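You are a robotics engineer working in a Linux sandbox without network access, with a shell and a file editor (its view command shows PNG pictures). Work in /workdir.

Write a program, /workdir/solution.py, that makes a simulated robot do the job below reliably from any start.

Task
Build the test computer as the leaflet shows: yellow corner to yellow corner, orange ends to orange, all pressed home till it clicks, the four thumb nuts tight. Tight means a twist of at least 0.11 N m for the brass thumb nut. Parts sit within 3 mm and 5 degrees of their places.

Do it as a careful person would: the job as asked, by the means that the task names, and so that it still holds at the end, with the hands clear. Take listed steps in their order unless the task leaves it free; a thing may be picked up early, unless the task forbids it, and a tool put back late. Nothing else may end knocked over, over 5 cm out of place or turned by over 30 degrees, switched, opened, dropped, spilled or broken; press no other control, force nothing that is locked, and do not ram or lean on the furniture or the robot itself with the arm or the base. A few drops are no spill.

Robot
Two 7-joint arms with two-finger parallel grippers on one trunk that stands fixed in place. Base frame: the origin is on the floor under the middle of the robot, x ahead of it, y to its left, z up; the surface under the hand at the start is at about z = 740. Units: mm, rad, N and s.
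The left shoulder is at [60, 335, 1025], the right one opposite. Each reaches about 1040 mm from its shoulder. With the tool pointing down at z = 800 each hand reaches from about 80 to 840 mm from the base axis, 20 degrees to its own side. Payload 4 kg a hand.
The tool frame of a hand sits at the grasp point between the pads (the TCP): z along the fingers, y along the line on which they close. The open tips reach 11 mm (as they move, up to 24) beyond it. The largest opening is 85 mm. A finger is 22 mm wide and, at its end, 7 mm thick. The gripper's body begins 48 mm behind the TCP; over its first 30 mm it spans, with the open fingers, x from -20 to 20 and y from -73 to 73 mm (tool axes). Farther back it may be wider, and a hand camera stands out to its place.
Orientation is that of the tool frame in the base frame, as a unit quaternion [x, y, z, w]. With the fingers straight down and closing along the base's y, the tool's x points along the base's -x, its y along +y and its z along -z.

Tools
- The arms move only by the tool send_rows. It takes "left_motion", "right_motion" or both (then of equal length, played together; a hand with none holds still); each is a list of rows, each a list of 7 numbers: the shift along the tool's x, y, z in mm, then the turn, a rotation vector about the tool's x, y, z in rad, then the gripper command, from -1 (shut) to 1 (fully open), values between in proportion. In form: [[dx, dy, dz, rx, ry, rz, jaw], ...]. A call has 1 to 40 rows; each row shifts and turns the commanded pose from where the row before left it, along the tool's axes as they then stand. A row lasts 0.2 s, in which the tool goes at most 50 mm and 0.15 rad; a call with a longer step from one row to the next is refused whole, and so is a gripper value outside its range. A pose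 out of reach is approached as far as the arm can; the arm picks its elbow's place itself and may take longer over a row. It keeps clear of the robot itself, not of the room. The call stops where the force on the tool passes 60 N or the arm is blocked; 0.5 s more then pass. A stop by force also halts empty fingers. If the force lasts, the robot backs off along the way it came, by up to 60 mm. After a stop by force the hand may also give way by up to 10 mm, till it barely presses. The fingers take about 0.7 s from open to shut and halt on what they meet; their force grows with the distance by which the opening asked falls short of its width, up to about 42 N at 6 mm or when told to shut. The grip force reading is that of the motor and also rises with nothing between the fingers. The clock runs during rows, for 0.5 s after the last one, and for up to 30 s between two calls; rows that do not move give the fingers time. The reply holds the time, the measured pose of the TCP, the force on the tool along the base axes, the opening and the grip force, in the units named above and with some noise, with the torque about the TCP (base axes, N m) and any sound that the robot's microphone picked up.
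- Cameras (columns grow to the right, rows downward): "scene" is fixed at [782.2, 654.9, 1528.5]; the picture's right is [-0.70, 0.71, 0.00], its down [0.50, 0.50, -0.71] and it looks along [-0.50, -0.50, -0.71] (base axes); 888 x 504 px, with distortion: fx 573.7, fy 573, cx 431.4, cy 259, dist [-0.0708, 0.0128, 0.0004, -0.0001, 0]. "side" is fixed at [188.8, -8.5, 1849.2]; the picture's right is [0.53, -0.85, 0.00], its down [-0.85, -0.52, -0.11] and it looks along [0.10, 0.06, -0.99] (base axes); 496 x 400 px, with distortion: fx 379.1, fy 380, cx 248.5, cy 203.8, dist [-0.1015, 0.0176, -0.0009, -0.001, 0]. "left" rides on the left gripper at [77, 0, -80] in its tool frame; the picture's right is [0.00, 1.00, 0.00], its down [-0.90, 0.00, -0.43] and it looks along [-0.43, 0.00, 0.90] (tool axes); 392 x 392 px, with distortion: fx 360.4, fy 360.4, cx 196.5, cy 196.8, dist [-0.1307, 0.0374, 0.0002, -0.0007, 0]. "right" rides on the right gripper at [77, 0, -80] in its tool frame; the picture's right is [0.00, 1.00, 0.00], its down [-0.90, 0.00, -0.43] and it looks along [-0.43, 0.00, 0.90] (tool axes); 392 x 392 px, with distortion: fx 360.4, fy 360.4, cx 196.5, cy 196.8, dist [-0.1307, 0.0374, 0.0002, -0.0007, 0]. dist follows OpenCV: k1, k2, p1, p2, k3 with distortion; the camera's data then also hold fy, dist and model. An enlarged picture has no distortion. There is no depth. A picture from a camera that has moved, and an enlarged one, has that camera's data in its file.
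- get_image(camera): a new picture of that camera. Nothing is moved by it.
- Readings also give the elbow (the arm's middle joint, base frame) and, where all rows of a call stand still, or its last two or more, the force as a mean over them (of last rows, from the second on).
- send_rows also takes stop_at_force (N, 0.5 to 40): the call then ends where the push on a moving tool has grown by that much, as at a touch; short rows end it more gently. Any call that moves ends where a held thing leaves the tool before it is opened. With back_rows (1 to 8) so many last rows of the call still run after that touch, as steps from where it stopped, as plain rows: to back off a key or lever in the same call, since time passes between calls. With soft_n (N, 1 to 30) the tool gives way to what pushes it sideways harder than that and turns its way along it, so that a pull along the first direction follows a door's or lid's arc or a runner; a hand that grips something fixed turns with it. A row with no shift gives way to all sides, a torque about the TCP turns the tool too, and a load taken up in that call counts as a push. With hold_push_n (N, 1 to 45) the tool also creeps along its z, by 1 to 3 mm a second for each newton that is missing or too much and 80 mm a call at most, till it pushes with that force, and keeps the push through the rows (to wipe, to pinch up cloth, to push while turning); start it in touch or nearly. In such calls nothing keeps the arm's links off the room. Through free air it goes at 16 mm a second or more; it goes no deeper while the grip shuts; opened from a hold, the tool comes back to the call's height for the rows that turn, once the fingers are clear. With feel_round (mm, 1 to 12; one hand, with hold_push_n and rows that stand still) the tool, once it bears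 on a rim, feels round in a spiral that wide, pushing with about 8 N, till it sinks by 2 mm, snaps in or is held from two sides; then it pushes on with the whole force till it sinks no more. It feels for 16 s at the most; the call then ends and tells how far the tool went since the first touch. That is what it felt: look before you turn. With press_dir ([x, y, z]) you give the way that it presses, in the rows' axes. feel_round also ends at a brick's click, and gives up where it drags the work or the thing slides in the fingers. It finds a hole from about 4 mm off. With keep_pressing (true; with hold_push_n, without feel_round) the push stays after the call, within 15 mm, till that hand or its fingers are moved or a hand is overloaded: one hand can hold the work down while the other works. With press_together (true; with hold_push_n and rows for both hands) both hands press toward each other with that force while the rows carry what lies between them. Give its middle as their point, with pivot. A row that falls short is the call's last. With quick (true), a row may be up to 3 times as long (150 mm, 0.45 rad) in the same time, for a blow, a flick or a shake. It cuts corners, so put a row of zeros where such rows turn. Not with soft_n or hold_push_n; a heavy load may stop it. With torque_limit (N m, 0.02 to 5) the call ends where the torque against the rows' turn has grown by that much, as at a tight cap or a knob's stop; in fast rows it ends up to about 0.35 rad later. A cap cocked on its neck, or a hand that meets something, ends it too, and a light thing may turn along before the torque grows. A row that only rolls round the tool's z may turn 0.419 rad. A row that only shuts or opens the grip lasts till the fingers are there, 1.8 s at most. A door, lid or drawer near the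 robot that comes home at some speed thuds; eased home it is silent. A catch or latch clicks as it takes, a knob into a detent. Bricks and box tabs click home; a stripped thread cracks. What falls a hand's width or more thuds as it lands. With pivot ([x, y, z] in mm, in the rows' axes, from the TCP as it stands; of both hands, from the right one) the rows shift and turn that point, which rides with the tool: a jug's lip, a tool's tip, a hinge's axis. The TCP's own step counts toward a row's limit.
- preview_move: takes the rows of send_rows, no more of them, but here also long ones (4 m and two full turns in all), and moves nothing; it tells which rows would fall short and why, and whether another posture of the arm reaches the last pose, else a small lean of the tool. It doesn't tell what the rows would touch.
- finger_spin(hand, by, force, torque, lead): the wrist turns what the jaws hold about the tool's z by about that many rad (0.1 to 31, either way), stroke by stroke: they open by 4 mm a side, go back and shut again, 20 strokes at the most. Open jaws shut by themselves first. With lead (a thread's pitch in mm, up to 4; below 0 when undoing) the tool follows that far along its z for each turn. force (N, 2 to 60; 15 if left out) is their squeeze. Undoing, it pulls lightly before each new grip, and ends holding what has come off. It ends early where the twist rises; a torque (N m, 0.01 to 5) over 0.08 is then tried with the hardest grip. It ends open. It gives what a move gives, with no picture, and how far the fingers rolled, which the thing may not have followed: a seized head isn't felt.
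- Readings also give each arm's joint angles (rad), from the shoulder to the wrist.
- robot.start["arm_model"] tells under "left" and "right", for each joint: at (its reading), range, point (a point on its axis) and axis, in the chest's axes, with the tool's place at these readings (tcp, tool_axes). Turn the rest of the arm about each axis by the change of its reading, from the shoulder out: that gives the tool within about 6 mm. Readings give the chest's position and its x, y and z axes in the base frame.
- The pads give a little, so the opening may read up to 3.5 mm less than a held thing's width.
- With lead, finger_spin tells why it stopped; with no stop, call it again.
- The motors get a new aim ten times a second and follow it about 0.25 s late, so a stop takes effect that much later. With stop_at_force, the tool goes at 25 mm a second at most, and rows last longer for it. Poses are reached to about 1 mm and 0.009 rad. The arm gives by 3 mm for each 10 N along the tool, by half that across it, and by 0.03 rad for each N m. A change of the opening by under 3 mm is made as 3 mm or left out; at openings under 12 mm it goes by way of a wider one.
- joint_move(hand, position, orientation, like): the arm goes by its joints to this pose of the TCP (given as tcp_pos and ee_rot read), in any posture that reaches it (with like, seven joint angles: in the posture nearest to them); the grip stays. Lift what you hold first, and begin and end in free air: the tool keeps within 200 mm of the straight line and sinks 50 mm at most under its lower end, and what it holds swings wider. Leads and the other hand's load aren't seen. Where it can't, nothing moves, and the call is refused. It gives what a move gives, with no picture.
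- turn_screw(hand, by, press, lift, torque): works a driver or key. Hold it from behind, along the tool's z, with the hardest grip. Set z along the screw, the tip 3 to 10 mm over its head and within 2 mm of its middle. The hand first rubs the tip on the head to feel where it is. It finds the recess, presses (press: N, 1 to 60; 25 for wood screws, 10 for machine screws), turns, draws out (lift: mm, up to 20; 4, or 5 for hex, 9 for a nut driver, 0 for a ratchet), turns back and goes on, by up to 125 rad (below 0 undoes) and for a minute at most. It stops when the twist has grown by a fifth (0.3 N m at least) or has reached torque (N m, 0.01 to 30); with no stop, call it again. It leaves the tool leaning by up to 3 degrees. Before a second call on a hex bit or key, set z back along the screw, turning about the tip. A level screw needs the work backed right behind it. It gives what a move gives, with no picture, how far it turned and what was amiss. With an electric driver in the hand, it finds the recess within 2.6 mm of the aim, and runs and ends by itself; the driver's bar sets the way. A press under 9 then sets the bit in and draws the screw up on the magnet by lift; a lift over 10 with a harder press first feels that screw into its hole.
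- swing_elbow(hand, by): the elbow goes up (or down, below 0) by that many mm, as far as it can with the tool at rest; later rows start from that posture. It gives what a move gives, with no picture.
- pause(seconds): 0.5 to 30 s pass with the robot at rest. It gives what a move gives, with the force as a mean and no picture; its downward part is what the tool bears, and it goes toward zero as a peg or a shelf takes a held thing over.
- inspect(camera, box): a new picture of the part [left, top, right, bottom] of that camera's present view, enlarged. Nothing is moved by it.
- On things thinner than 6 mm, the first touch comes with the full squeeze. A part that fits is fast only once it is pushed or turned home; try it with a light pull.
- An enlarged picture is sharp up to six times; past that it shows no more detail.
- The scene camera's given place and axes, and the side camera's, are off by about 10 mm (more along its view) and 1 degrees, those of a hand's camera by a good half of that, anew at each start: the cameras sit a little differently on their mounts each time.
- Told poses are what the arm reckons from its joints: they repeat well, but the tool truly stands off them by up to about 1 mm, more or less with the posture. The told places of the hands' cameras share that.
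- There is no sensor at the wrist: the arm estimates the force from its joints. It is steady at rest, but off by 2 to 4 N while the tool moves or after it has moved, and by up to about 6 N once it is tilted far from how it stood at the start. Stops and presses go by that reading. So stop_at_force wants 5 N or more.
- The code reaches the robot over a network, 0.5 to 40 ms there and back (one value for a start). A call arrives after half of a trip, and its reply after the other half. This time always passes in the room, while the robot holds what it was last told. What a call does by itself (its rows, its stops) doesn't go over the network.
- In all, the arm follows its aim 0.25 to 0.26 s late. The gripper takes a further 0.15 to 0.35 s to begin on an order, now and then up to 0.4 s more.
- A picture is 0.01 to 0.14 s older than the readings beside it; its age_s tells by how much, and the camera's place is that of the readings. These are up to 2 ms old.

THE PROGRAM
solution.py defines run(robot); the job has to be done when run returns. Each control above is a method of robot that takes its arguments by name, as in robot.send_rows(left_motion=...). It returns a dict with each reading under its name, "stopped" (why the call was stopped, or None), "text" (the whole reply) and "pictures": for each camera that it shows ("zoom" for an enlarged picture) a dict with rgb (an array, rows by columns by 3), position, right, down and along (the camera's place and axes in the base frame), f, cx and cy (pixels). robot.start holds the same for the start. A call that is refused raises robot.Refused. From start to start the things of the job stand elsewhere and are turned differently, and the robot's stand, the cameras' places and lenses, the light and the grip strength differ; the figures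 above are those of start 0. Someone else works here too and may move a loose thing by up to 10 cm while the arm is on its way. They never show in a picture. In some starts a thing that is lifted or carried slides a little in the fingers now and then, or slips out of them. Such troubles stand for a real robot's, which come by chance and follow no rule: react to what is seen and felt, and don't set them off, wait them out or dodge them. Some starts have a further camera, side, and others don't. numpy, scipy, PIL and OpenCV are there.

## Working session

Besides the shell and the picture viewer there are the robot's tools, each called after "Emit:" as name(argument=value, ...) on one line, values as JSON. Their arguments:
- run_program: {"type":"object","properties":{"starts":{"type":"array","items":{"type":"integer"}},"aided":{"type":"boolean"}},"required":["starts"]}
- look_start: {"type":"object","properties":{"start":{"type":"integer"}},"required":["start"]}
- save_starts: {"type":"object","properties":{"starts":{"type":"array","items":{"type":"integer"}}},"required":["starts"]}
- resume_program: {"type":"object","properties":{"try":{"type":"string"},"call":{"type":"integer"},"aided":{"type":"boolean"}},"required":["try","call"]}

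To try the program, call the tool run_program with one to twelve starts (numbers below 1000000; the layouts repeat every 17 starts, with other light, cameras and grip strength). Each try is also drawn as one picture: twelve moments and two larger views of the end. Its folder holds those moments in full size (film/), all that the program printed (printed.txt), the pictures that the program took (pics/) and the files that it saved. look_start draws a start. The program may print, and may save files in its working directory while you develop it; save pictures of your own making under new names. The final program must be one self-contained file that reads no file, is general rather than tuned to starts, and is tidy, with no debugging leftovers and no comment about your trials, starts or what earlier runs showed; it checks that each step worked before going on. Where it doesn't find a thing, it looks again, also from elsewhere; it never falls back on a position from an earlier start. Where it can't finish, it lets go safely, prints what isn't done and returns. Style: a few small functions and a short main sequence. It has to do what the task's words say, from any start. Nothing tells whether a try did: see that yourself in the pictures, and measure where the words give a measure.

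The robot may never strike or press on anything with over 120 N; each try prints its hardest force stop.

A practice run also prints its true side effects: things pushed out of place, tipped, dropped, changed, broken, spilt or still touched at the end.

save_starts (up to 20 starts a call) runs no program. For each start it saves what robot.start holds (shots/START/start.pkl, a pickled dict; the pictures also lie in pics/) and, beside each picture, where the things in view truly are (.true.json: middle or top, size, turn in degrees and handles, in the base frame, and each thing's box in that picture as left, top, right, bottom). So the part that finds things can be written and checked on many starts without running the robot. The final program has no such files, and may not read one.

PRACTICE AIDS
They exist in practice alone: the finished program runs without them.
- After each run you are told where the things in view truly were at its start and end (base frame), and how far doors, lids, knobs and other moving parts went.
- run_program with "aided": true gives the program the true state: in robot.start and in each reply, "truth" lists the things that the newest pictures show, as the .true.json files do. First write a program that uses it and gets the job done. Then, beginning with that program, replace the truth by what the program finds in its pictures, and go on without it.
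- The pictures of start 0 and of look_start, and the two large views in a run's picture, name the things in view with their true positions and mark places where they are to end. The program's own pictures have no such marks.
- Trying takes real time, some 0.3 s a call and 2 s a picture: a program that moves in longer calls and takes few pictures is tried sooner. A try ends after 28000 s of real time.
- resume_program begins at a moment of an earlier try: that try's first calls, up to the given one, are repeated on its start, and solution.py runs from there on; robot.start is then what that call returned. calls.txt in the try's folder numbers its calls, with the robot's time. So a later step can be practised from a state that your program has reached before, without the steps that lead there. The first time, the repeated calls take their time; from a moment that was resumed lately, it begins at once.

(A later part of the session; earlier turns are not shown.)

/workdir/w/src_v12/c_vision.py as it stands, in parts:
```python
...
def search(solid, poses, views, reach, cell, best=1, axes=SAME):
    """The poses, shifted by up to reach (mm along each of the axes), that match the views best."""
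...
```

Emit:
run_program(starts=[2040,2041,2042,2043,2044,2045,2046,2047,2048,2049,2052,2056])

```text
start 2040: the program ran to its end; ended at 2230 s after 1260 calls; force stops 0; side effects: none; picture: runs/040_start2040/film.png
truly, at the start (base frame, mm): green mainboard middle [458.0, 385.0, 782.0], turned -90.0 degrees; processor middle [340.0, -90.0, 767.0], turned -90.0 degrees; brass thumb nut middle [396.0, 513.0, 758.0], turned -24.0 degrees; brass thumb nut middle [254.0, 494.0, 758.0], turned 117.0 degrees; brass thumb nut middle [313.0, 381.0, 758.0], turned -80.0 degrees; brass thumb nut middle [263.0, 126.0, 758.0], turned 103.0 degrees; socket frame middle [336.0, -172.0, 764.0], turned -90.0 degrees; chipset heat sink middle [290.0, -301.0, 757.0], turned -140.0 degrees; wireless module middle [249.0, 22.0, 755.0], turned -122.0 degrees; security module middle [270.0, -145.0, 769.0], turned -90.0 degrees; beeper module middle [338.0, -299.0, 757.0], turned 58.0 degrees; boot stick middle [270.0, -255.0, 778.0], turned -90.0 degrees; white memory module middle [443.0, -236.0, 769.0], turned -90.0 degrees; white memory module middle [443.0, -284.0, 769.0], turned -90.0 degrees; tower cooler middle [453.0, -95.0, 808.0], turned -90.0 degrees; cooler fan middle [596.0, -191.0, 781.0], turned 178.0 degrees
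truly, at the end (base frame, mm): green mainboard middle [399.0, 116.0, 794.0], turned -90.0 degrees; processor middle [376.0, 111.0, 784.0], turned -90.0 degrees; brass thumb nut middle [479.0, 0.0, 866.0], turned -39.0 degrees; brass thumb nut middle [313.0, 213.0, 786.0], turned -61.0 degrees; brass thumb nut middle [485.0, 212.0, 786.0], turned 120.0 degrees; brass thumb nut middle [450.0, 20.0, 786.0], turned 98.0 degrees; socket frame middle [376.0, 112.0, 782.0], turned 90.0 degrees; chipset heat sink middle [446.0, 131.0, 788.0], turned 90.0 degrees; wireless module middle [438.0, 54.0, 796.0], turned 90.0 degrees; beeper module middle [482.0, 182.0, 790.0], turned -90.0 degrees; boot stick middle [315.0, 137.0, 802.0], turned -90.0 degrees; white memory module middle [394.0, 180.0, 797.0], turned -90.0 degrees; white memory module middle [395.0, 199.0, 797.0], turned -90.0 degrees; tower cooler middle [377.0, 126.0, 836.0], turned -91.0 degrees; cooler fan middle [377.0, 145.0, 854.0], turned -90.0 degrees; small video card middle [480.0, 77.0, 820.0], turned -91.0 degrees
Attempt 1: the fingers missed the thumb nut.
Attempt 1: out of the left arm's reach.
Attempt 2: out of the left arm's reach.
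The computer is built.

start 2041: the program ran to its end; ended at 2474 s after 1514 calls; force stops 0; side effects: none; picture: runs/040_start2041/film.png
truly, at the start (base frame, mm): green mainboard middle [458.0, 285.0, 782.0], turned -90.0 degrees; processor middle [340.0, -190.0, 767.0], turned -90.0 degrees; brass thumb nut middle [318.0, 377.0, 758.0], turned 158.0 degrees; brass thumb nut middle [280.0, 293.0, 758.0], turned -161.0 degrees; brass thumb nut middle [217.0, 295.0, 748.0], turned 90.0 degrees; brass thumb nut middle [252.0, 201.0, 758.0], turned -69.0 degrees; socket frame middle [336.0, -272.0, 764.0], turned -90.0 degrees; chipset heat sink middle [336.0, -355.0, 765.0], turned -90.0 degrees; wireless module middle [260.0, -126.0, 755.0], turned 142.0 degrees; security module middle [270.0, -245.0, 769.0], turned -90.0 degrees; beeper module middle [230.0, -220.0, 751.0], turned 147.0 degrees; boot stick middle [270.0, -355.0, 778.0], turned -90.0 degrees; white memory module middle [443.0, -336.0, 769.0], turned -90.0 degrees; white memory module middle [443.0, -384.0, 769.0], turned -90.0 degrees; tower cooler middle [517.0, -197.0, 792.0], turned 177.0 degrees; cooler fan middle [453.0, -278.0, 792.0], turned -90.0 degrees
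truly, at the end (base frame, mm): green mainboard middle [397.0, 17.0, 794.0], turned -90.0 degrees; brass thumb nut middle [450.0, -78.0, 786.0], turned -23.0 degrees; brass thumb nut middle [483.0, 114.0, 786.0], turned 51.0 degrees; brass thumb nut middle [311.0, 113.0, 786.0], turned 138.0 degrees; brass thumb nut middle [479.0, -98.0, 866.0], turned -74.0 degrees; socket frame middle [375.0, 12.0, 782.0], turned -89.0 degrees; chipset heat sink middle [444.0, 33.0, 788.0], turned -90.0 degrees; boot stick middle [313.0, 37.0, 802.0], turned -89.0 degrees; white memory module middle [392.0, 81.0, 797.0], turned -90.0 degrees; white memory module middle [392.0, 100.0, 797.0], turned -90.0 degrees; tower cooler middle [375.0, 27.0, 836.0], turned -90.0 degrees; cooler fan middle [375.0, 45.0, 854.0], turned -89.0 degrees; small video card middle [479.0, -22.0, 820.0], turned -90.0 degrees; teal t-shirt middle [363.0, 590.0, 774.0], its own corners (two of the hem, then the upper outer ends) [[250.0, 624.0, 747.0], [358.0, 533.0, 746.0], [371.0, 548.0, 758.0], [324.0, 665.0, 745.0]], the middle of its top edge [426.0, 561.0, 749.0], 19% lying open; yellow duster middle [380.0, -576.0, 765.0], its own corners [[320.0, -515.0, 745.0], [314.0, -609.0, 745.0], [476.0, -605.0, 771.0], [316.0, -540.0, 792.0]], 22% lying open; wash basket middle [460.0, 582.0, 775.0], turned -90.0 degrees
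Attempt 1: the beeper module is not where it was.
Attempt 2: the beeper module is not where it was.
The computer is built.

start 2042: the program ran to its end; ended at 1968 s after 1093 calls; force stops 0; side effects: none; picture: runs/040_start2042/film.png
truly, at the start (base frame, mm): green mainboard middle [458.0, 285.0, 782.0], turned -90.0 degrees; processor middle [340.0, -190.0, 767.0], turned -90.0 degrees; brass thumb nut middle [261.0, 256.0, 758.0], turned -29.0 degrees; brass thumb nut middle [329.0, 339.0, 758.0], turned -132.0 degrees; brass thumb nut middle [339.0, 271.0, 758.0], turned -52.0 degrees; brass thumb nut middle [313.0, 231.0, 758.0], turned -104.0 degrees; socket frame middle [336.0, -272.0, 764.0], turned -90.0 degrees; chipset heat sink middle [338.0, -382.0, 761.0], turned 137.0 degrees; wireless module middle [239.0, -166.0, 755.0], turned -157.0 degrees; security module middle [270.0, -245.0, 769.0], turned -90.0 degrees; beeper module middle [221.0, -261.0, 746.0], turned 0.0 degrees; boot stick middle [270.0, -355.0, 778.0], turned -90.0 degrees; white memory module middle [443.0, -336.0, 769.0], turned -90.0 degrees; white memory module middle [443.0, -384.0, 769.0], turned -90.0 degrees; tower cooler middle [445.0, -201.0, 785.0], turned -91.0 degrees; cooler fan middle [453.0, -278.0, 792.0], turned -90.0 degrees
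truly, at the end (base frame, mm): green mainboard middle [398.0, 17.0, 794.0], turned -90.0 degrees; processor middle [376.0, 12.0, 784.0], turned -90.0 degrees; brass thumb nut middle [484.0, 113.0, 786.0], turned -116.0 degrees; brass thumb nut middle [479.0, -99.0, 866.0], turned -157.0 degrees; brass thumb nut middle [312.0, 113.0, 786.0], turned -134.0 degrees; brass thumb nut middle [450.0, -79.0, 786.0], turned -131.0 degrees; socket frame middle [376.0, 12.0, 782.0], turned -90.0 degrees; chipset heat sink middle [445.0, 32.0, 788.0], turned -90.0 degrees; wireless module middle [438.0, -45.0, 796.0], turned -90.0 degrees; security module middle [445.0, -8.0, 793.0], turned 90.0 degrees; beeper module middle [481.0, 82.0, 790.0], turned -90.0 degrees; boot stick middle [314.0, 37.0, 802.0], turned -90.0 degrees; white memory module middle [393.0, 80.0, 797.0], turned -90.0 degrees; white memory module middle [393.0, 99.0, 797.0], turned -90.0 degrees; tower cooler middle [376.0, 26.0, 836.0], turned -90.0 degrees; cooler fan middle [376.0, 45.0, 854.0], turned -90.0 degrees
The computer is built.

start 2043: the program ran to its end; ended at 2056 s after 1152 calls; force stops 0; side effects: none; picture: runs/040_start2043/film.png
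truly, at the start (base frame, mm): green mainboard middle [458.0, 385.0, 782.0], turned -90.0 degrees; processor middle [340.0, -90.0, 767.0], turned -90.0 degrees; brass thumb nut middle [328.0, 348.0, 758.0], turned 90.0 degrees; brass thumb nut middle [240.0, 451.0, 758.0], turned -89.0 degrees; brass thumb nut middle [306.0, 400.0, 758.0], turned -73.0 degrees; brass thumb nut middle [217.0, 65.0, 748.0], turned 93.0 degrees; socket frame middle [336.0, -172.0, 764.0], turned -90.0 degrees; chipset heat sink middle [338.0, -308.0, 755.0], turned -76.0 degrees; wireless module middle [229.0, -233.0, 751.0], turned 1.0 degrees; security module middle [270.0, -145.0, 769.0], turned -90.0 degrees; beeper module middle [262.0, -179.0, 757.0], turned -97.0 degrees; boot stick middle [270.0, -255.0, 778.0], turned -90.0 degrees; white memory module middle [443.0, -236.0, 769.0], turned -90.0 degrees; white memory module middle [443.0, -284.0, 769.0], turned -90.0 degrees; tower cooler middle [453.0, -95.0, 808.0], turned -90.0 degrees; cooler fan middle [453.0, -178.0, 792.0], turned -90.0 degrees
truly, at the end (base frame, mm): green mainboard middle [399.0, 118.0, 794.0], turned -90.0 degrees; processor middle [377.0, 113.0, 784.0], turned -90.0 degrees; brass thumb nut middle [485.0, 214.0, 786.0], turned 46.0 degrees; brass thumb nut middle [313.0, 214.0, 786.0], turned -119.0 degrees; brass thumb nut middle [480.0, 2.0, 866.0], turned -25.0 degrees; brass thumb nut middle [451.0, 22.0, 786.0], turned 108.0 degrees; socket frame middle [377.0, 113.0, 782.0], turned 90.0 degrees; chipset heat sink middle [446.0, 133.0, 788.0], turned 90.0 degrees; wireless module middle [439.0, 56.0, 796.0], turned 90.0 degrees; security module middle [446.0, 93.0, 793.0], turned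 -90.0 degrees; beeper module middle [482.0, 184.0, 790.0], turned 90.0 degrees; boot stick middle [315.0, 138.0, 802.0], turned -89.0 degrees; white memory module middle [394.0, 181.0, 797.0], turned -90.0 degrees; white memory module middle [394.0, 200.0, 798.0], turned -90.0 degrees; tower cooler middle [377.0, 127.0, 836.0], turned -90.0 degrees; cooler fan middle [377.0, 146.0, 854.0], turned -90.0 degrees
Attempt 1: the beeper module is not where it was.
The computer is built.

start 2044: the program ran to its end; ended at 2208 s after 1217 calls; force stops 0; side effects: none; picture: runs/040_start2044/film.png
truly, at the start (base frame, mm): green mainboard middle [458.0, 235.0, 782.0], turned -90.0 degrees; processor middle [340.0, -240.0, 767.0], turned -90.0 degrees; brass thumb nut middle [229.0, 271.0, 747.0], turned -26.0 degrees; brass thumb nut middle [267.0, 240.0, 758.0], turned 163.0 degrees; brass thumb nut middle [328.0, 244.0, 758.0], turned -15.0 degrees; brass thumb nut middle [255.0, 142.0, 758.0], turned 139.0 degrees; socket frame middle [336.0, -322.0, 764.0], turned -90.0 degrees; chipset heat sink middle [307.0, -407.0, 761.0], turned -114.0 degrees; wireless module middle [247.0, -258.0, 755.0], turned 26.0 degrees; security module middle [270.0, -295.0, 769.0], turned -90.0 degrees; beeper module middle [292.0, -201.0, 757.0], turned 91.0 degrees; boot stick middle [270.0, -405.0, 778.0], turned -90.0 degrees; white memory module middle [443.0, -386.0, 769.0], turned -90.0 degrees; white memory module middle [443.0, -434.0, 769.0], turned -90.0 degrees; tower cooler middle [453.0, -245.0, 808.0], turned -90.0 degrees; cooler fan middle [453.0, -328.0, 792.0], turned -90.0 degrees
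truly, at the end (base frame, mm): green mainboard middle [399.0, -33.0, 794.0], turned -90.0 degrees; processor middle [377.0, -39.0, 784.0], turned -90.0 degrees; brass thumb nut middle [484.0, 63.0, 786.0], turned 32.0 degrees; brass thumb nut middle [479.0, -149.0, 866.0], turned -164.0 degrees; brass thumb nut middle [312.0, 63.0, 786.0], turned 143.0 degrees; socket frame middle [377.0, -38.0, 782.0], turned -90.0 degrees; chipset heat sink middle [446.0, -19.0, 788.0], turned -90.0 degrees; wireless module middle [438.0, -95.0, 796.0], turned 89.0 degrees; security module middle [445.0, -58.0, 793.0], turned 90.0 degrees; beeper module middle [482.0, 32.0, 790.0], turned 90.0 degrees; boot stick middle [315.0, -13.0, 802.0], turned -90.0 degrees; white memory module middle [394.0, 30.0, 797.0], turned -90.0 degrees; white memory module middle [394.0, 49.0, 798.0], turned -90.0 degrees; tower cooler middle [377.0, -24.0, 836.0], turned -90.0 degrees; cooler fan middle [377.0, -5.0, 854.0], turned -91.0 degrees; small video card middle [480.0, -73.0, 820.0], turned -90.0 degrees
Attempt 1: the thumb nut has left the fingers.
Attempt 1: the memory module has left the fingers.
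Attempt 2: the memory module has left the fingers.
The computer is built.

start 2045: the program ran to its end; ended at 1868 s after 1042 calls; force stops 0; side effects: none; picture: runs/040_start2045/film.png
truly, at the start (base frame, mm): green mainboard middle [458.0, 235.0, 782.0], turned -90.0 degrees; processor middle [340.0, -240.0, 767.0], turned -90.0 degrees; brass thumb nut middle [320.0, 327.0, 758.0], turned -63.0 degrees; brass thumb nut middle [223.0, 222.0, 748.0], turned 86.0 degrees; brass thumb nut middle [278.0, 226.0, 758.0], turned -90.0 degrees; brass thumb nut middle [326.0, 143.0, 758.0], turned 149.0 degrees; socket frame middle [336.0, -322.0, 764.0], turned -90.0 degrees; chipset heat sink middle [264.0, -472.0, 751.0], turned -150.0 degrees; wireless module middle [244.0, -334.0, 755.0], turned 9.0 degrees; security module middle [270.0, -295.0, 769.0], turned -90.0 degrees; beeper module middle [228.0, -118.0, 746.0], turned -98.0 degrees; boot stick middle [270.0, -405.0, 778.0], turned -90.0 degrees; white memory module middle [443.0, -386.0, 769.0], turned -90.0 degrees; white memory module middle [443.0, -434.0, 769.0], turned -90.0 degrees; tower cooler middle [453.0, -245.0, 808.0], turned -90.0 degrees; cooler fan middle [453.0, -328.0, 792.0], turned -90.0 degrees
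truly, at the end (base frame, mm): green mainboard middle [398.0, -32.0, 794.0], turned -90.0 degrees; processor middle [377.0, -37.0, 784.0], turned -90.0 degrees; brass thumb nut middle [479.0, -149.0, 866.0], turned -96.0 degrees; brass thumb nut middle [484.0, 63.0, 786.0], turned -176.0 degrees; brass thumb nut middle [312.0, 64.0, 786.0], turned -120.0 degrees; brass thumb nut middle [450.0, -129.0, 786.0], turned -47.0 degrees; socket frame middle [376.0, -37.0, 782.0], turned -90.0 degrees; chipset heat sink middle [445.0, -17.0, 788.0], turned 90.0 degrees; wireless module middle [438.0, -95.0, 796.0], turned 90.0 degrees; beeper module middle [481.0, 34.0, 790.0], turned -90.0 degrees; boot stick middle [314.0, -13.0, 802.0], turned -90.0 degrees; white memory module middle [394.0, 31.0, 797.0], turned -90.0 degrees; white memory module middle [394.0, 50.0, 798.0], turned -90.0 degrees; tower cooler middle [376.0, -23.0, 836.0], turned -90.0 degrees; cooler fan middle [376.0, -4.0, 854.0], turned -90.0 degrees; small video card middle [480.0, -71.0, 820.0], turned -90.0 degrees
Attempt 1: the thumb nut is not where it was.
The computer is built.

start 2046: the program ran to its end; ended at 1886 s after 1038 calls; force stops 0; side effects: none; picture: runs/040_start2046/film.png
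truly, at the start (base frame, mm): green mainboard middle [458.0, 235.0, 782.0], turned -90.0 degrees; processor middle [340.0, -240.0, 767.0], turned -90.0 degrees; brass thumb nut middle [323.0, 299.0, 758.0], turned 79.0 degrees; brass thumb nut middle [239.0, 219.0, 758.0], turned 13.0 degrees; brass thumb nut middle [255.0, 284.0, 758.0], turned 90.0 degrees; brass thumb nut middle [213.0, 51.0, 748.0], turned 91.0 degrees; socket frame middle [336.0, -322.0, 764.0], turned -90.0 degrees; chipset heat sink middle [256.0, -126.0, 760.0], turned -52.0 degrees; wireless module middle [228.0, -393.0, 751.0], turned -7.0 degrees; security module middle [270.0, -295.0, 769.0], turned -90.0 degrees; beeper module middle [256.0, -445.0, 757.0], turned 13.0 degrees; boot stick middle [270.0, -405.0, 778.0], turned -90.0 degrees; white memory module middle [443.0, -386.0, 769.0], turned -90.0 degrees; white memory module middle [443.0, -434.0, 769.0], turned -90.0 degrees; tower cooler middle [453.0, -245.0, 808.0], turned -90.0 degrees; cooler fan middle [453.0, -328.0, 792.0], turned -90.0 degrees
truly, at the end (base frame, mm): green mainboard middle [398.0, -31.0, 794.0], turned -90.0 degrees; processor middle [376.0, -37.0, 784.0], turned -90.0 degrees; brass thumb nut middle [479.0, -148.0, 866.0], turned -158.0 degrees; brass thumb nut middle [484.0, 64.0, 786.0], turned 23.0 degrees; brass thumb nut middle [312.0, 64.0, 786.0], turned 133.0 degrees; socket frame middle [376.0, -36.0, 782.0], turned -90.0 degrees; chipset heat sink middle [445.0, -16.0, 788.0], turned -90.0 degrees; wireless module middle [438.0, -93.0, 796.0], turned 90.0 degrees; security module middle [445.0, -56.0, 793.0], turned 90.0 degrees; beeper module middle [481.0, 35.0, 790.0], turned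 90.0 degrees; boot stick middle [314.0, -11.0, 802.0], turned -90.0 degrees; white memory module middle [393.0, 32.0, 797.0], turned -90.0 degrees; white memory module middle [393.0, 51.0, 797.0], turned -90.0 degrees; tower cooler middle [376.0, -22.0, 836.0], turned -90.0 degrees; cooler fan middle [376.0, -3.0, 854.0], turned -90.0 degrees; small video card middle [479.0, -70.0, 820.0], turned -90.0 degrees
The computer is built.

start 2047: the program ran to its end; ended at 3125 s after 1834 calls; force stops 0; side effects: none; picture: runs/040_start2047/film.png
truly, at the start (base frame, mm): green mainboard middle [458.0, 285.0, 782.0], turned -90.0 degrees; processor middle [340.0, -190.0, 767.0], turned -90.0 degrees; brass thumb nut middle [307.0, 391.0, 758.0], turned -117.0 degrees; brass thumb nut middle [256.0, 279.0, 758.0], turned -122.0 degrees; brass thumb nut middle [270.0, 414.0, 758.0], turned 170.0 degrees; brass thumb nut middle [298.0, 200.0, 758.0], turned -90.0 degrees; socket frame middle [336.0, -272.0, 764.0], turned -90.0 degrees; chipset heat sink middle [304.0, -356.0, 760.0], turned -108.0 degrees; wireless module middle [226.0, -142.0, 751.0], turned 117.0 degrees; security module middle [270.0, -245.0, 769.0], turned -90.0 degrees; beeper module middle [224.0, -302.0, 752.0], turned 177.0 degrees; boot stick middle [270.0, -355.0, 778.0], turned -90.0 degrees; white memory module middle [443.0, -336.0, 769.0], turned -90.0 degrees; white memory module middle [443.0, -384.0, 769.0], turned -90.0 degrees; tower cooler middle [453.0, -195.0, 808.0], turned -90.0 degrees; cooler fan middle [453.0, -278.0, 792.0], turned -90.0 degrees
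truly, at the end (base frame, mm): green mainboard middle [398.0, 17.0, 794.0], turned -90.0 degrees; processor middle [377.0, 12.0, 784.0], turned -90.0 degrees; brass thumb nut middle [450.0, -79.0, 786.0], turned 99.0 degrees; brass thumb nut middle [312.0, 113.0, 786.0], turned -156.0 degrees; brass thumb nut middle [484.0, 113.0, 786.0], turned -112.0 degrees; brass thumb nut middle [298.0, 200.0, 758.0], turned -90.0 degrees; socket frame middle [376.0, 12.0, 782.0], turned 89.0 degrees; chipset heat sink middle [445.0, 32.0, 788.0], turned -90.0 degrees; security module middle [446.0, -8.0, 793.0], turned 90.0 degrees; beeper module middle [481.0, 83.0, 790.0], turned -90.0 degrees; boot stick middle [315.0, 37.0, 802.0], turned -90.0 degrees; white memory module middle [394.0, 80.0, 797.0], turned -90.0 degrees; white memory module middle [394.0, 99.0, 798.0], turned -90.0 degrees; tower cooler middle [376.0, 26.0, 836.0], turned -90.0 degrees; cooler fan middle [376.0, 45.0, 854.0], turned -90.0 degrees; small video card middle [604.0, -254.0, 755.0], turned -89.0 degrees
Attempt 1: the chipset heat sink has slid too far in the fingers.
Attempt 1: the wireless module has left the fingers.
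Attempt 1: the fingers missed the beeper module.
Attempt 1: the memory module has left the fingers.
Attempt 1: the cooler fan has left the fingers.
Attempt 1: the video card has left the fingers.
Stopped: the video card was not found. Not mounted: video card, thumb nut.

start 2048: the program ran to its end; ended at 2142 s after 1164 calls; force stops 0; side effects: none; picture: runs/040_start2048/film.png
truly, at the start (base frame, mm): green mainboard middle [458.0, 285.0, 782.0], turned -90.0 degrees; processor middle [340.0, -190.0, 767.0], turned -90.0 degrees; brass thumb nut middle [327.0, 407.0, 758.0], turned 108.0 degrees; brass thumb nut middle [397.0, 425.0, 748.0], turned -28.0 degrees; brass thumb nut middle [316.0, 312.0, 758.0], turned 26.0 degrees; brass thumb nut middle [576.0, 54.0, 758.0], turned 133.0 degrees; socket frame middle [336.0, -272.0, 764.0], turned -90.0 degrees; chipset heat sink middle [336.0, -355.0, 765.0], turned -90.0 degrees; wireless module middle [234.0, -89.0, 754.0], turned -42.0 degrees; security module middle [270.0, -245.0, 769.0], turned -90.0 degrees; beeper module middle [239.0, -333.0, 757.0], turned -33.0 degrees; boot stick middle [270.0, -355.0, 778.0], turned -90.0 degrees; white memory module middle [443.0, -336.0, 769.0], turned -90.0 degrees; white memory module middle [443.0, -384.0, 769.0], turned -90.0 degrees; tower cooler middle [453.0, -195.0, 808.0], turned -90.0 degrees; cooler fan middle [453.0, -278.0, 792.0], turned -90.0 degrees
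truly, at the end (base frame, mm): green mainboard middle [398.0, 18.0, 794.0], turned -90.0 degrees; processor middle [376.0, 14.0, 784.0], turned -90.0 degrees; brass thumb nut middle [484.0, 114.0, 786.0], turned 165.0 degrees; brass thumb nut middle [312.0, 114.0, 786.0], turned 154.0 degrees; brass thumb nut middle [450.0, -78.0, 786.0], turned 25.0 degrees; brass thumb nut middle [479.0, -98.0, 866.0], turned 104.0 degrees; socket frame middle [376.0, 13.0, 782.0], turned 90.0 degrees; chipset heat sink middle [445.0, 33.0, 788.0], turned -90.0 degrees; wireless module middle [438.0, -44.0, 796.0], turned 90.0 degrees; security module middle [445.0, -7.0, 793.0], turned 90.0 degrees; beeper module middle [481.0, 84.0, 790.0], turned 90.0 degrees; boot stick middle [314.0, 38.0, 802.0], turned -89.0 degrees; white memory module middle [393.0, 82.0, 797.0], turned -90.0 degrees; white memory module middle [393.0, 101.0, 798.0], turned -90.0 degrees; tower cooler middle [376.0, 28.0, 836.0], turned -90.0 degrees; cooler fan middle [375.0, 46.0, 854.0], turned -90.0 degrees
Attempt 1: the beeper module has left the fingers.
The computer is built.

start 2049: the program ran to its end; ended at 2750 s after 1517 calls; force stops 0; side effects: none; picture: runs/040_start2049/film.png
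truly, at the start (base frame, mm): green mainboard middle [608.0, 35.0, 782.0], turned -90.0 degrees; processor middle [490.0, -440.0, 767.0], turned -90.0 degrees; brass thumb nut middle [462.0, 164.0, 758.0], turned 65.0 degrees; brass thumb nut middle [377.0, 46.0, 747.0], turned 59.0 degrees; brass thumb nut middle [405.0, 128.0, 758.0], turned -50.0 degrees; brass thumb nut middle [404.0, -47.0, 758.0], turned -55.0 degrees; socket frame middle [486.0, -522.0, 764.0], turned -90.0 degrees; chipset heat sink middle [383.0, -659.0, 754.0], turned -135.0 degrees; wireless module middle [384.0, -492.0, 754.0], turned -59.0 degrees; security module middle [420.0, -495.0, 769.0], turned -90.0 degrees; beeper module middle [445.0, -608.0, 757.0], turned -38.0 degrees; boot stick middle [420.0, -605.0, 778.0], turned -90.0 degrees; white memory module middle [593.0, -586.0, 769.0], turned -90.0 degrees; white memory module middle [593.0, -634.0, 769.0], turned -90.0 degrees; tower cooler middle [603.0, -445.0, 808.0], turned -90.0 degrees; cooler fan middle [603.0, -528.0, 792.0], turned -90.0 degrees
truly, at the end (base frame, mm): green mainboard middle [549.0, -232.0, 794.0], turned -90.0 degrees; processor middle [527.0, -237.0, 784.0], turned -90.0 degrees; brass thumb nut middle [629.0, -348.0, 866.0], turned 47.0 degrees; brass thumb nut middle [634.0, -136.0, 786.0], turned 105.0 degrees; brass thumb nut middle [462.0, -136.0, 786.0], turned -66.0 degrees; brass thumb nut middle [600.0, -328.0, 786.0], turned -79.0 degrees; socket frame middle [527.0, -237.0, 782.0], turned -90.0 degrees; chipset heat sink middle [596.0, -217.0, 788.0], turned -90.0 degrees; wireless module middle [589.0, -294.0, 796.0], turned 90.0 degrees; security module middle [596.0, -257.0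, 793.0], turned -90.0 degrees; beeper module middle [632.0, -166.0, 790.0], turned 90.0 degrees; boot stick middle [465.0, -212.0, 802.0], turned -90.0 degrees; white memory module middle [544.0, -168.0, 797.0], turned -90.0 degrees; white memory module middle [544.0, -149.0, 797.0], turned -90.0 degrees; tower cooler middle [527.0, -222.0, 836.0], turned -90.0 degrees; cooler fan middle [527.0, -204.0, 854.0], turned -90.0 degrees
Attempt 1: the thumb nut does not go into its place.
Attempt 2: the thumb nut has left the fingers.
Attempt 1: the memory module has left the fingers.
Attempt 2: the fingers missed the memory module.
The computer is built.

start 2052: the program ran to its end; ended at 2152 s after 1198 calls; force stops 0; side effects: none; picture: runs/040_start2052/film.png
truly, at the start (base frame, mm): green mainboard middle [608.0, -65.0, 782.0], turned -90.0 degrees; processor middle [490.0, -540.0, 767.0], turned -90.0 degrees; brass thumb nut middle [480.0, 59.0, 758.0], turned 20.0 degrees; brass thumb nut middle [410.0, -83.0, 758.0], turned 140.0 degrees; brass thumb nut middle [392.0, -40.0, 758.0], turned -27.0 degrees; brass thumb nut middle [700.0, -257.0, 758.0], turned 21.0 degrees; socket frame middle [486.0, -622.0, 764.0], turned -90.0 degrees; chipset heat sink middle [461.0, -764.0, 754.0], turned -112.0 degrees; wireless module middle [384.0, -497.0, 754.0], turned -59.0 degrees; security module middle [420.0, -595.0, 769.0], turned -90.0 degrees; beeper module middle [398.0, -769.0, 752.0], turned -74.0 degrees; boot stick middle [420.0, -705.0, 778.0], turned -90.0 degrees; white memory module middle [593.0, -686.0, 769.0], turned -90.0 degrees; white memory module middle [593.0, -734.0, 769.0], turned -90.0 degrees; tower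 cooler middle [603.0, -545.0, 808.0], turned -90.0 degrees; cooler fan middle [603.0, -628.0, 792.0], turned -90.0 degrees
truly, at the end (base frame, mm): green mainboard middle [548.0, -333.0, 794.0], turned -90.0 degrees; processor middle [526.0, -339.0, 784.0], turned -90.0 degrees; brass thumb nut middle [462.0, -237.0, 786.0], turned -80.0 degrees; brass thumb nut middle [600.0, -429.0, 786.0], turned 173.0 degrees; brass thumb nut middle [634.0, -237.0, 786.0], turned -117.0 degrees; brass thumb nut middle [629.0, -449.0, 866.0], turned 18.0 degrees; socket frame middle [526.0, -338.0, 782.0], turned 0.0 degrees; chipset heat sink middle [595.0, -318.0, 788.0], turned -90.0 degrees; wireless module middle [588.0, -395.0, 796.0], turned 90.0 degrees; security module middle [595.0, -358.0, 793.0], turned -90.0 degrees; beeper module middle [631.0, -267.0, 790.0], turned -90.0 degrees; boot stick middle [464.0, -313.0, 802.0], turned -89.0 degrees; white memory module middle [543.0, -270.0, 797.0], turned -90.0 degrees; white memory module middle [543.0, -251.0, 797.0], turned -90.0 degrees; tower cooler middle [526.0, -324.0, 836.0], turned -90.0 degrees; cooler fan middle [526.0, -305.0, 854.0], turned -90.0 degrees
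Attempt 1: the right arm did not arrive.
Attempt 2: out of the right arm's reach.
The computer is built.

start 2056: the program ran to its end; ended at 1971 s after 1111 calls; force stops 0; side effects: none; picture: runs/040_start2056/film.png
truly, at the start (base frame, mm): green mainboard middle [458.0, 185.0, 782.0], turned -90.0 degrees; processor middle [340.0, -290.0, 767.0], turned -90.0 degrees; brass thumb nut middle [317.0, 290.0, 758.0], turned -37.0 degrees; brass thumb nut middle [210.0, 212.0, 748.0], turned 91.0 degrees; brass thumb nut middle [342.0, 190.0, 758.0], turned 85.0 degrees; brass thumb nut middle [242.0, 54.0, 758.0], turned 148.0 degrees; socket frame middle [336.0, -372.0, 764.0], turned -90.0 degrees; chipset heat sink middle [226.0, -380.0, 751.0], turned -97.0 degrees; wireless module middle [219.0, -296.0, 744.0], turned 89.0 degrees; security module middle [270.0, -345.0, 769.0], turned -90.0 degrees; boot stick middle [270.0, -455.0, 778.0], turned -90.0 degrees; white memory module middle [443.0, -436.0, 769.0], turned -90.0 degrees; white memory module middle [443.0, -484.0, 769.0], turned -90.0 degrees; tower cooler middle [453.0, -295.0, 808.0], turned -90.0 degrees; cooler fan middle [453.0, -378.0, 792.0], turned -90.0 degrees; small video card middle [555.0, -381.0, 790.0], turned -90.0 degrees
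truly, at the end (base frame, mm): green mainboard middle [398.0, -83.0, 794.0], turned -90.0 degrees; processor middle [376.0, -88.0, 784.0], turned -90.0 degrees; brass thumb nut middle [479.0, -199.0, 866.0], turned -135.0 degrees; brass thumb nut middle [312.0, 13.0, 786.0], turned 112.0 degrees; brass thumb nut middle [484.0, 13.0, 786.0], turned 42.0 degrees; socket frame middle [376.0, -88.0, 782.0], turned -90.0 degrees; chipset heat sink middle [445.0, -68.0, 788.0], turned 90.0 degrees; wireless module middle [438.0, -145.0, 796.0], turned -90.0 degrees; security module middle [445.0, -107.0, 793.0], turned -90.0 degrees; beeper module middle [480.0, -17.0, 790.0], turned -90.0 degrees; boot stick middle [314.0, -63.0, 802.0], turned -90.0 degrees; white memory module middle [393.0, -19.0, 797.0], turned -90.0 degrees; white memory module middle [393.0, 0.0, 797.0], turned -90.0 degrees; tower cooler middle [376.0, -73.0, 836.0], turned -90.0 degrees; cooler fan middle [375.0, -55.0, 854.0], turned -90.0 degrees; small video card middle [479.0, -121.0, 820.0], turned -90.0 degrees
Attempt 1: the memory module has left the fingers.
The computer is built.
```

View /workdir/runs/040_start2047/film.png

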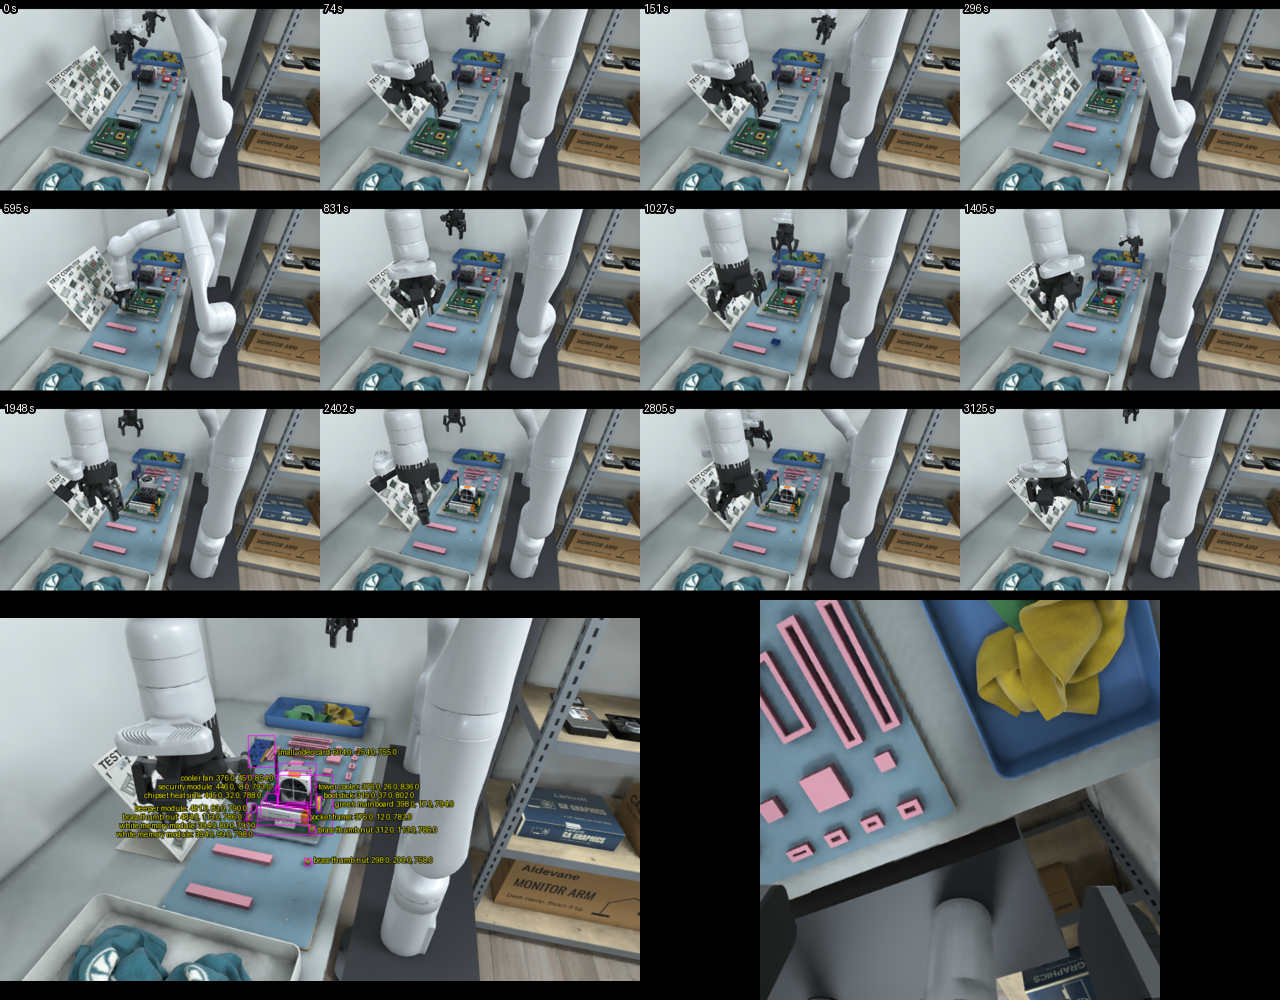

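```bash
cd /workdir; ls runs/040_start2047 runs/040_start2047/film; ls runs/040_start2047/pics | wc -l; ls runs/040_start2047/pics | tail -70 | grep png | tr '\n' ' '; tail -260 runs/040_start2047/calls.txt | head -60 | cut -c1-200
```

```text
runs/040_start2047:
calls.txt
film
film.png
pics
printed.txt
solution.py

runs/040_start2047/film:
00_0s.png
01_74s.png
02_151s.png
03_296s.png
04_595s.png
05_831s.png
06_1027s.png
07_1405s.png
08_1948s.png
09_2402s.png
10_2805s.png
11_3125s.png
832
838_zoom.png 841_zoom.png 844_zoom.png 847_zoom.png 850_zoom.png 853_zoom.png 856_zoom.png 860_zoom.png 865_zoom.png 868_zoom.png 871_zoom.png 874_zoom.png 878_zoom.png 881_zoom.png 888_zoom.png 903_zoom.png 904_zoom.png 907_zoom.png 910_zoom.png 913_zoom.png 926_zoom.png 927_zoom.png 931_zoom.png 936_zoom.png 937_zoom.png 951_zoom.png 952_zoom.png 956_zoom.png 960_zoom.png 961_zoom.png 974_zoom.png 977_zoom.png 980_zoom.png 993_zoom.png 994_zoom.png 1575 2683.4 s inspect
1576 2685.8 s send_rows
1577 2686.5 s send_rows
1578 2686.5 s inspect
1579 2692.9 s send_rows
1580 2693.6 s send_rows
1581 2693.6 s inspect
1582 2696.8 s send_rows
1583 2697.5 s send_rows
1584 2697.5 s inspect
1585 2700.3 s send_rows
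1586 2704.2 s send_rows
1587 2704.9 s send_rows
1588 2704.9 s inspect
1589 2709.1 s send_rows
1590 2712.2 s send_rows
1591 2715.1 s send_rows
1592 2715.8 s send_rows
1593 2715.8 s inspect
1594 2727.1 s send_rows
1595 2727.8 s send_rows
1596 2727.8 s inspect
1597 2730.4 s send_rows
1598 2731.1 s send_rows
1599 2731.1 s inspect
1600 2731.9 s swing_elbow
1601 2733.8 s send_rows
1602 2737.5 s send_rows
1603 2738.2 s send_rows
1604 2738.2 s inspect
1605 2750.4 s send_rows
1606 2751.1 s send_rows
1607 2751.1 s inspect
1608 2753.1 s send_rows
1609 2753.8 s send_rows
1610 2753.8 s inspect
1611 2755.8 s send_rows
1612 2756.5 s send_rows
1613 2756.5 s inspect
1614 2758.9 s send_rows
1615 2759.6 s send_rows
1616 2759.6 s inspect
1617 2761.8 s send_rows
1618 2762.7 s swing_elbow
1619 2765.8 s send_rows
1620 2768.7 s send_rows
1621 2769.4 s send_rows
1622 2769.4 s inspect
1623 2771.4 s send_rows
1624 2772.1 s send_rows
1625 2772.1 s inspect
1626 2773.7 s send_rows
1627 2777.1 s send_rows
1628 2780.4 s send_rows
1629 2781.1 s send_rows
1630 2781.1 s inspect
1631 2782.9 s swing_elbow
1632 2786.4 s send_rows
1633 2788.7 s send_rows
1634 2789.4 s send_rows
```

```bash
cd /workdir; cat > w/sheet.py <<'E'
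import sys,glob,re,cv2,numpy as np
d,lo,hi,cols=sys.argv[1],int(sys.argv[2]),int(sys.argv[3]),int(sys.argv[4])
fs=sorted([f for f in glob.glob(d+'/pics/*.png') if lo<=int(re.search(r'/(\d+)_',f.split('pics')[1])[1])<=hi],key=lambda f:int(re.search(r'/(\d+)_',f.split('pics')[1])[1]))
s=1400//cols; ims=[]
for f in fs[:cols*cols]:
    im=cv2.resize(cv2.imread(f),(s,s),interpolation=cv2.INTER_AREA); cv2.putText(im,f.split('/')[-1][:-9],(3,14),0,0.5,(0,255,255),1); ims.append(im)
while len(ims)%cols: ims.append(ims[0]*0)
cv2.imwrite('w/a.png',np.vstack([np.hstack(ims[i:i+cols]) for i in range(0,len(ims),cols)])); print(len(fs))
E
grep -n "pause" runs/040_start2047/calls.txt | tail; python3 w/sheet.py runs/040_start2047 1360 1480 6; cat runs/040_start2047/pics/1578_zoom.json
```

```text
516:516 967.9 s pause
620:620 1134.2 s pause
958:958 1697.7 s pause
1088:1088 1885.3 s pause
1259:1259 2173.2 s pause
34cat: runs/040_start2047/pics/1578_zoom.json: No such file or directory
```

View /workdir/w/a.png

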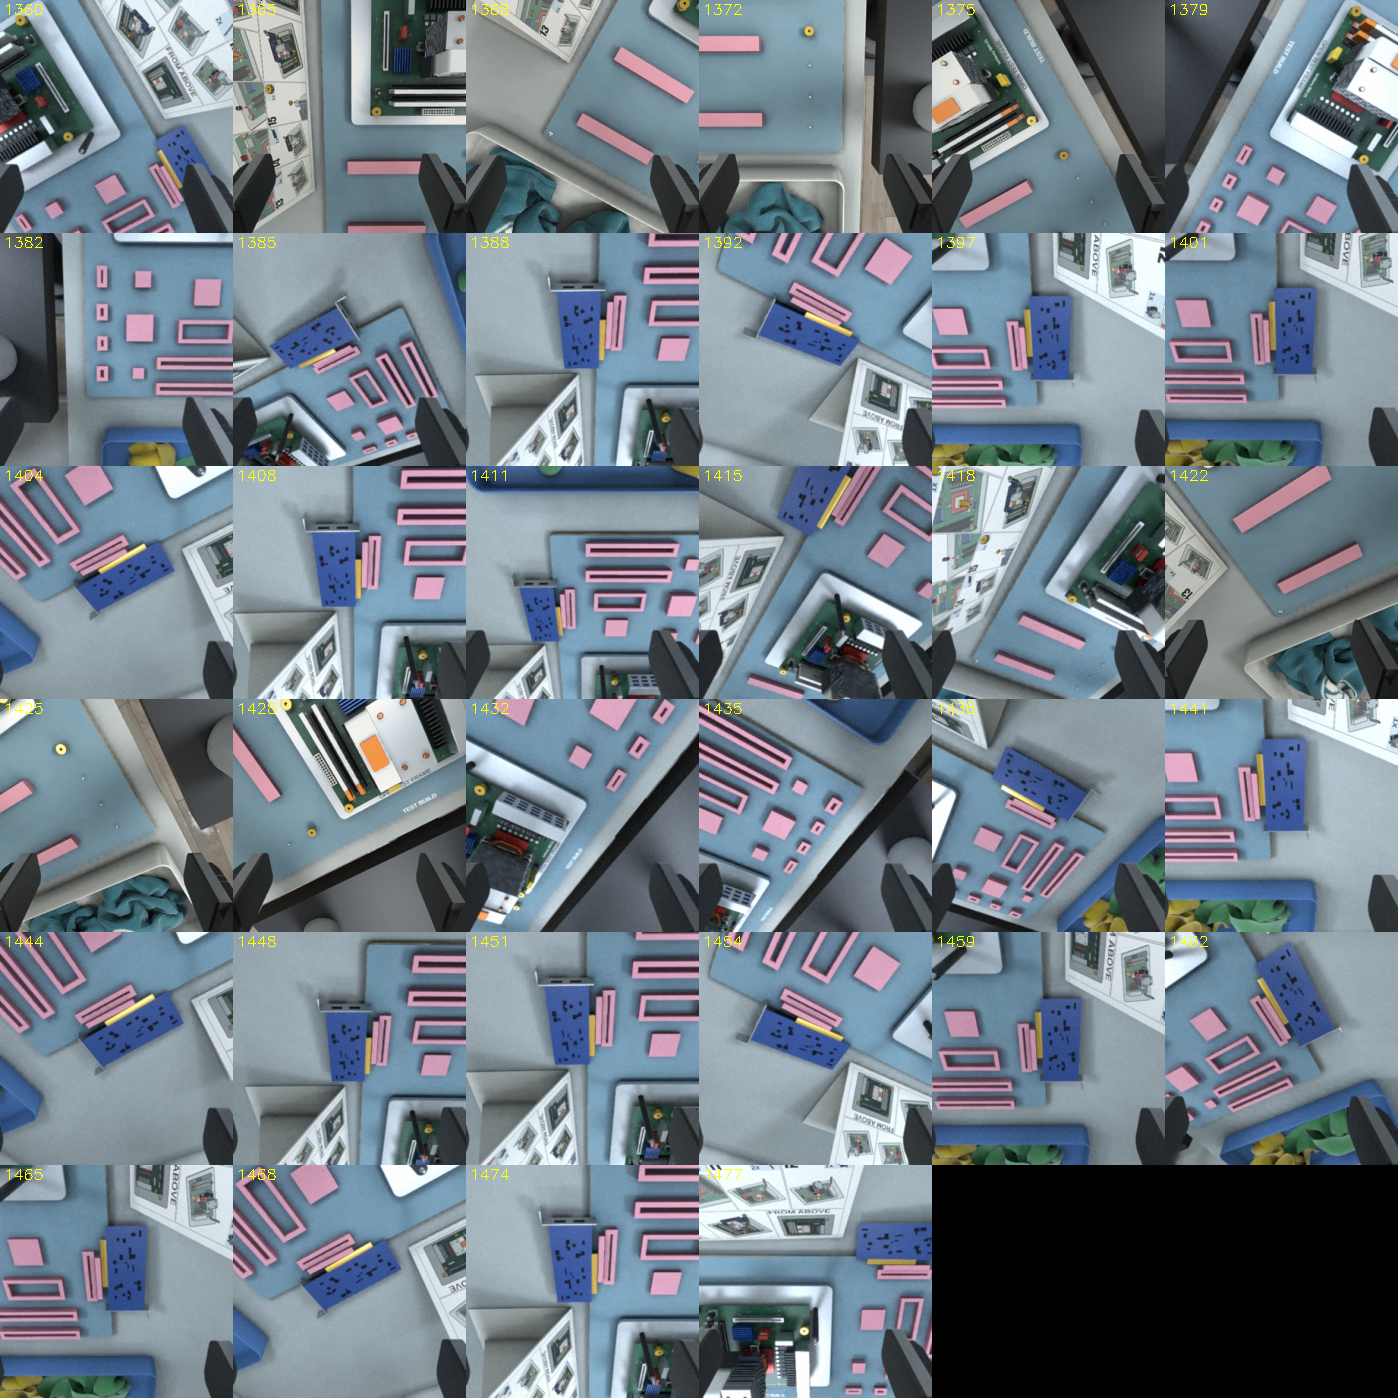

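```bash
cd /workdir; ls runs/040_start2047/pics | sort -n | head -24 | tr '\n' ' '; echo; cat runs/040_start2047/pics/1388_zoom.json; echo; head -14 runs/040_start2047/calls.txt; sed -n 1255,1400p runs/040_start2047/calls.txt | grep inspect | awk '{printf "%s(%s) ",$1,$2}'; cat w/t50.py; cat w/st.py
```

```text
000_left.json 000_left.png 000_right.json 000_right.png 000_scene.json 000_scene.png 000_side.json 000_side.png 002_zoom.json 002_zoom.png 003_zoom.json 003_zoom.png 005_zoom.json 005_zoom.png 006_zoom.json 006_zoom.png 007_zoom.json 007_zoom.png 015_zoom.json 015_zoom.png 018_zoom.json 018_zoom.png 025_zoom.json 025_zoom.png 
{"position": [599.7, -454.9, 1103.1], "right": [-1.0, 0.0024, -0.0035], "down": [0.0, 0.8187, 0.5742], "along": [0.0042, 0.5742, -0.8187], "f": 423.5, "cx": 202.1, "cy": 193.8, "age_s": 0.033}
1 1.4 s send_rows
2 1.4 s inspect
3 1.4 s inspect
4 3.1 s send_rows
5 3.2 s inspect
6 3.2 s inspect
7 3.8 s inspect
8 5.8 s swing_elbow
9 8.7 s send_rows
10 10.4 s swing_elbow
11 13.9 s send_rows
12 14.6 s send_rows
13 14.6 s inspect
14 17.0 s send_rows
1264(2180.7) 1267(2183.3) 1271(2191.3) 1274(2194.2) 1277(2197.4) 1281(2203.7) 1285(2215.9) 1288(2218.8) 1293(2226.3) 1296(2229.2) 1300(2233.0) 1303(2235.9) 1307(2243.0) 1310(2245.9) 1313(2250.9) 1316(2254.3) 1320(2259.1) 1325(2269.2) 1328(2281.7) 1331(2285.0) 1335(2293.6) 1338(2305.7) 1342(2310.1) 1345(2312.6) 1349(2319.4) 1352(2322.1) 1355(2326.0) 1359(2331.9) 1362(2334.6) 1365(2338.7) 1368(2341.8) 1371(2345.1) 1375(2353.7) 1378(2363.7) 1381(2367.0) 1386(2376.8) 1389(2388.0) 1392(2390.3) 1395(2393.6) 1400(2403.0) exec(open('/workdir/w/tools.py').read())
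ims=[];names=[]
for run,calls in eval(sys.argv[1]):
    d=rundir(run);V,M=meta(d)
    for m in M:
        if 'label' in m and int(m['label'].split('_')[0]) in calls and m['solid']==sys.argv[2]:
            for c in m['views'][:2]:
                v=getview(d,V,c); s=globals()[m['solid']]
                ims.append(overlay(v,[(s,m['T'])]+([(s,m['T0'])] if 'T0' in m and 'side' in m['label'] else []),1,float(os.environ.get('GAIN',1.8)))); names.append('%s %s %.2f'%(run[-4:],m['label'],m['score']))
mont(ims,3,names=names)
exec(open('/workdir/w/tools.py').read())
import gzip
class FakeRobot:
    class Refused(Exception): pass
    def __init__(self,start): self.start=start
def from_state(run,label):
    for f in sorted(glob.glob('/workdir/runs/%s/state_*.pkl'%run),key=os.path.getmtime):
        st=pickle.load(gzip.open(f,'rb'))
        if st['label'].startswith('before %d '%label): break
    else: return None
    b=Bench(FakeRobot(st['start'])); b.frame=st['frame']; b.leaflet=globals()[st['leaflet'][0]],st['leaflet'][1]
    for p,d in zip(b.parts,st['parts']): vars(p).update(d)
    for h,d in zip(b.hands,st['hands']):
        vars(h).update(d); b.link.readings[h.side+'_joint angles']=list(REST)
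    return b
def sm(m): return '%s c%.0f w%.0f o%.0f g%.0f'%(m.hand.side[0],m.cost,m.grip.width,m.opening,slant(m.goal@m.place))
def sname(solid): return next((k for k, v in globals().items() if v is solid and k.isupper()), '?')
def why(b,part,pose,top=8,limit=66):
    things=b.things(part); out=[]; P_=Planner(b,part)
    for i,g in enumerate(part.grips):
        T=pose@g.pose
        if slant(T)>limit or not len(g.shifts[0]): continue
        mv=g.shifts[0]@T[:3,:3].T
        G=[(gaps(s.at(T),o.at(P),mv)-6*(s is WRIST),sname(o),sname(s)) for s,_ in bare(g.width,min(g.width+5,85)) for o,P in things]
        A=np.array([x[0] for x in G]); k=A.min(0).argmax(); j=A[:,k].argmin(); TT=T@shift(*g.shifts[0][k])
        ik=''.join(h.side[0] for h in b.hands if h.arm.solve(TT) is not None)
        rk=''.join(h.side[0] for h in b.hands if posture(h,TT,P_.obstacles) is not None)
        out.append((-A[j,k]+50*(not ik),'   grip %d w%.0f z %s y %s gap %.1f %s ik %s reach %s cost %.1f'%(i,g.width,np.round(T[:3,2],1),np.round(T[:3,1],1),A[j,k],G[j][1:],ik,rk,(P_.access(pose,g)[0]+g.shifts[1]).min())))
    for _,l in sorted(out)[:top]: print(l)
    print('   (%d grips, %d upright enough)'%(len(part.grips),len(out)))
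def at_call(b,run,call):
    for l in open('/workdir/runs/%s/raw.txt'%run):
        m=re.match(r'\[(\d+) \S+ \w+ ([lr]) .*? w (\S+) \S+ q (\[[^]]*\])',l)
        if m and int(m[1])<=call:
            h=b.hands[m[2]=='r']; q=np.array(eval(m[4])); T=h.arm.forward(q)[0]; R=b.link.readings
            R[h.side+'_joint angles'],R[h.side+'_tcp_pos'],R[h.side+'_ee_rot'],R[h.side+'_width']=q,T[:3,3],Rotation.from_matrix(T[:3,:3]).as_quat(),float(m[3])
    return b
```

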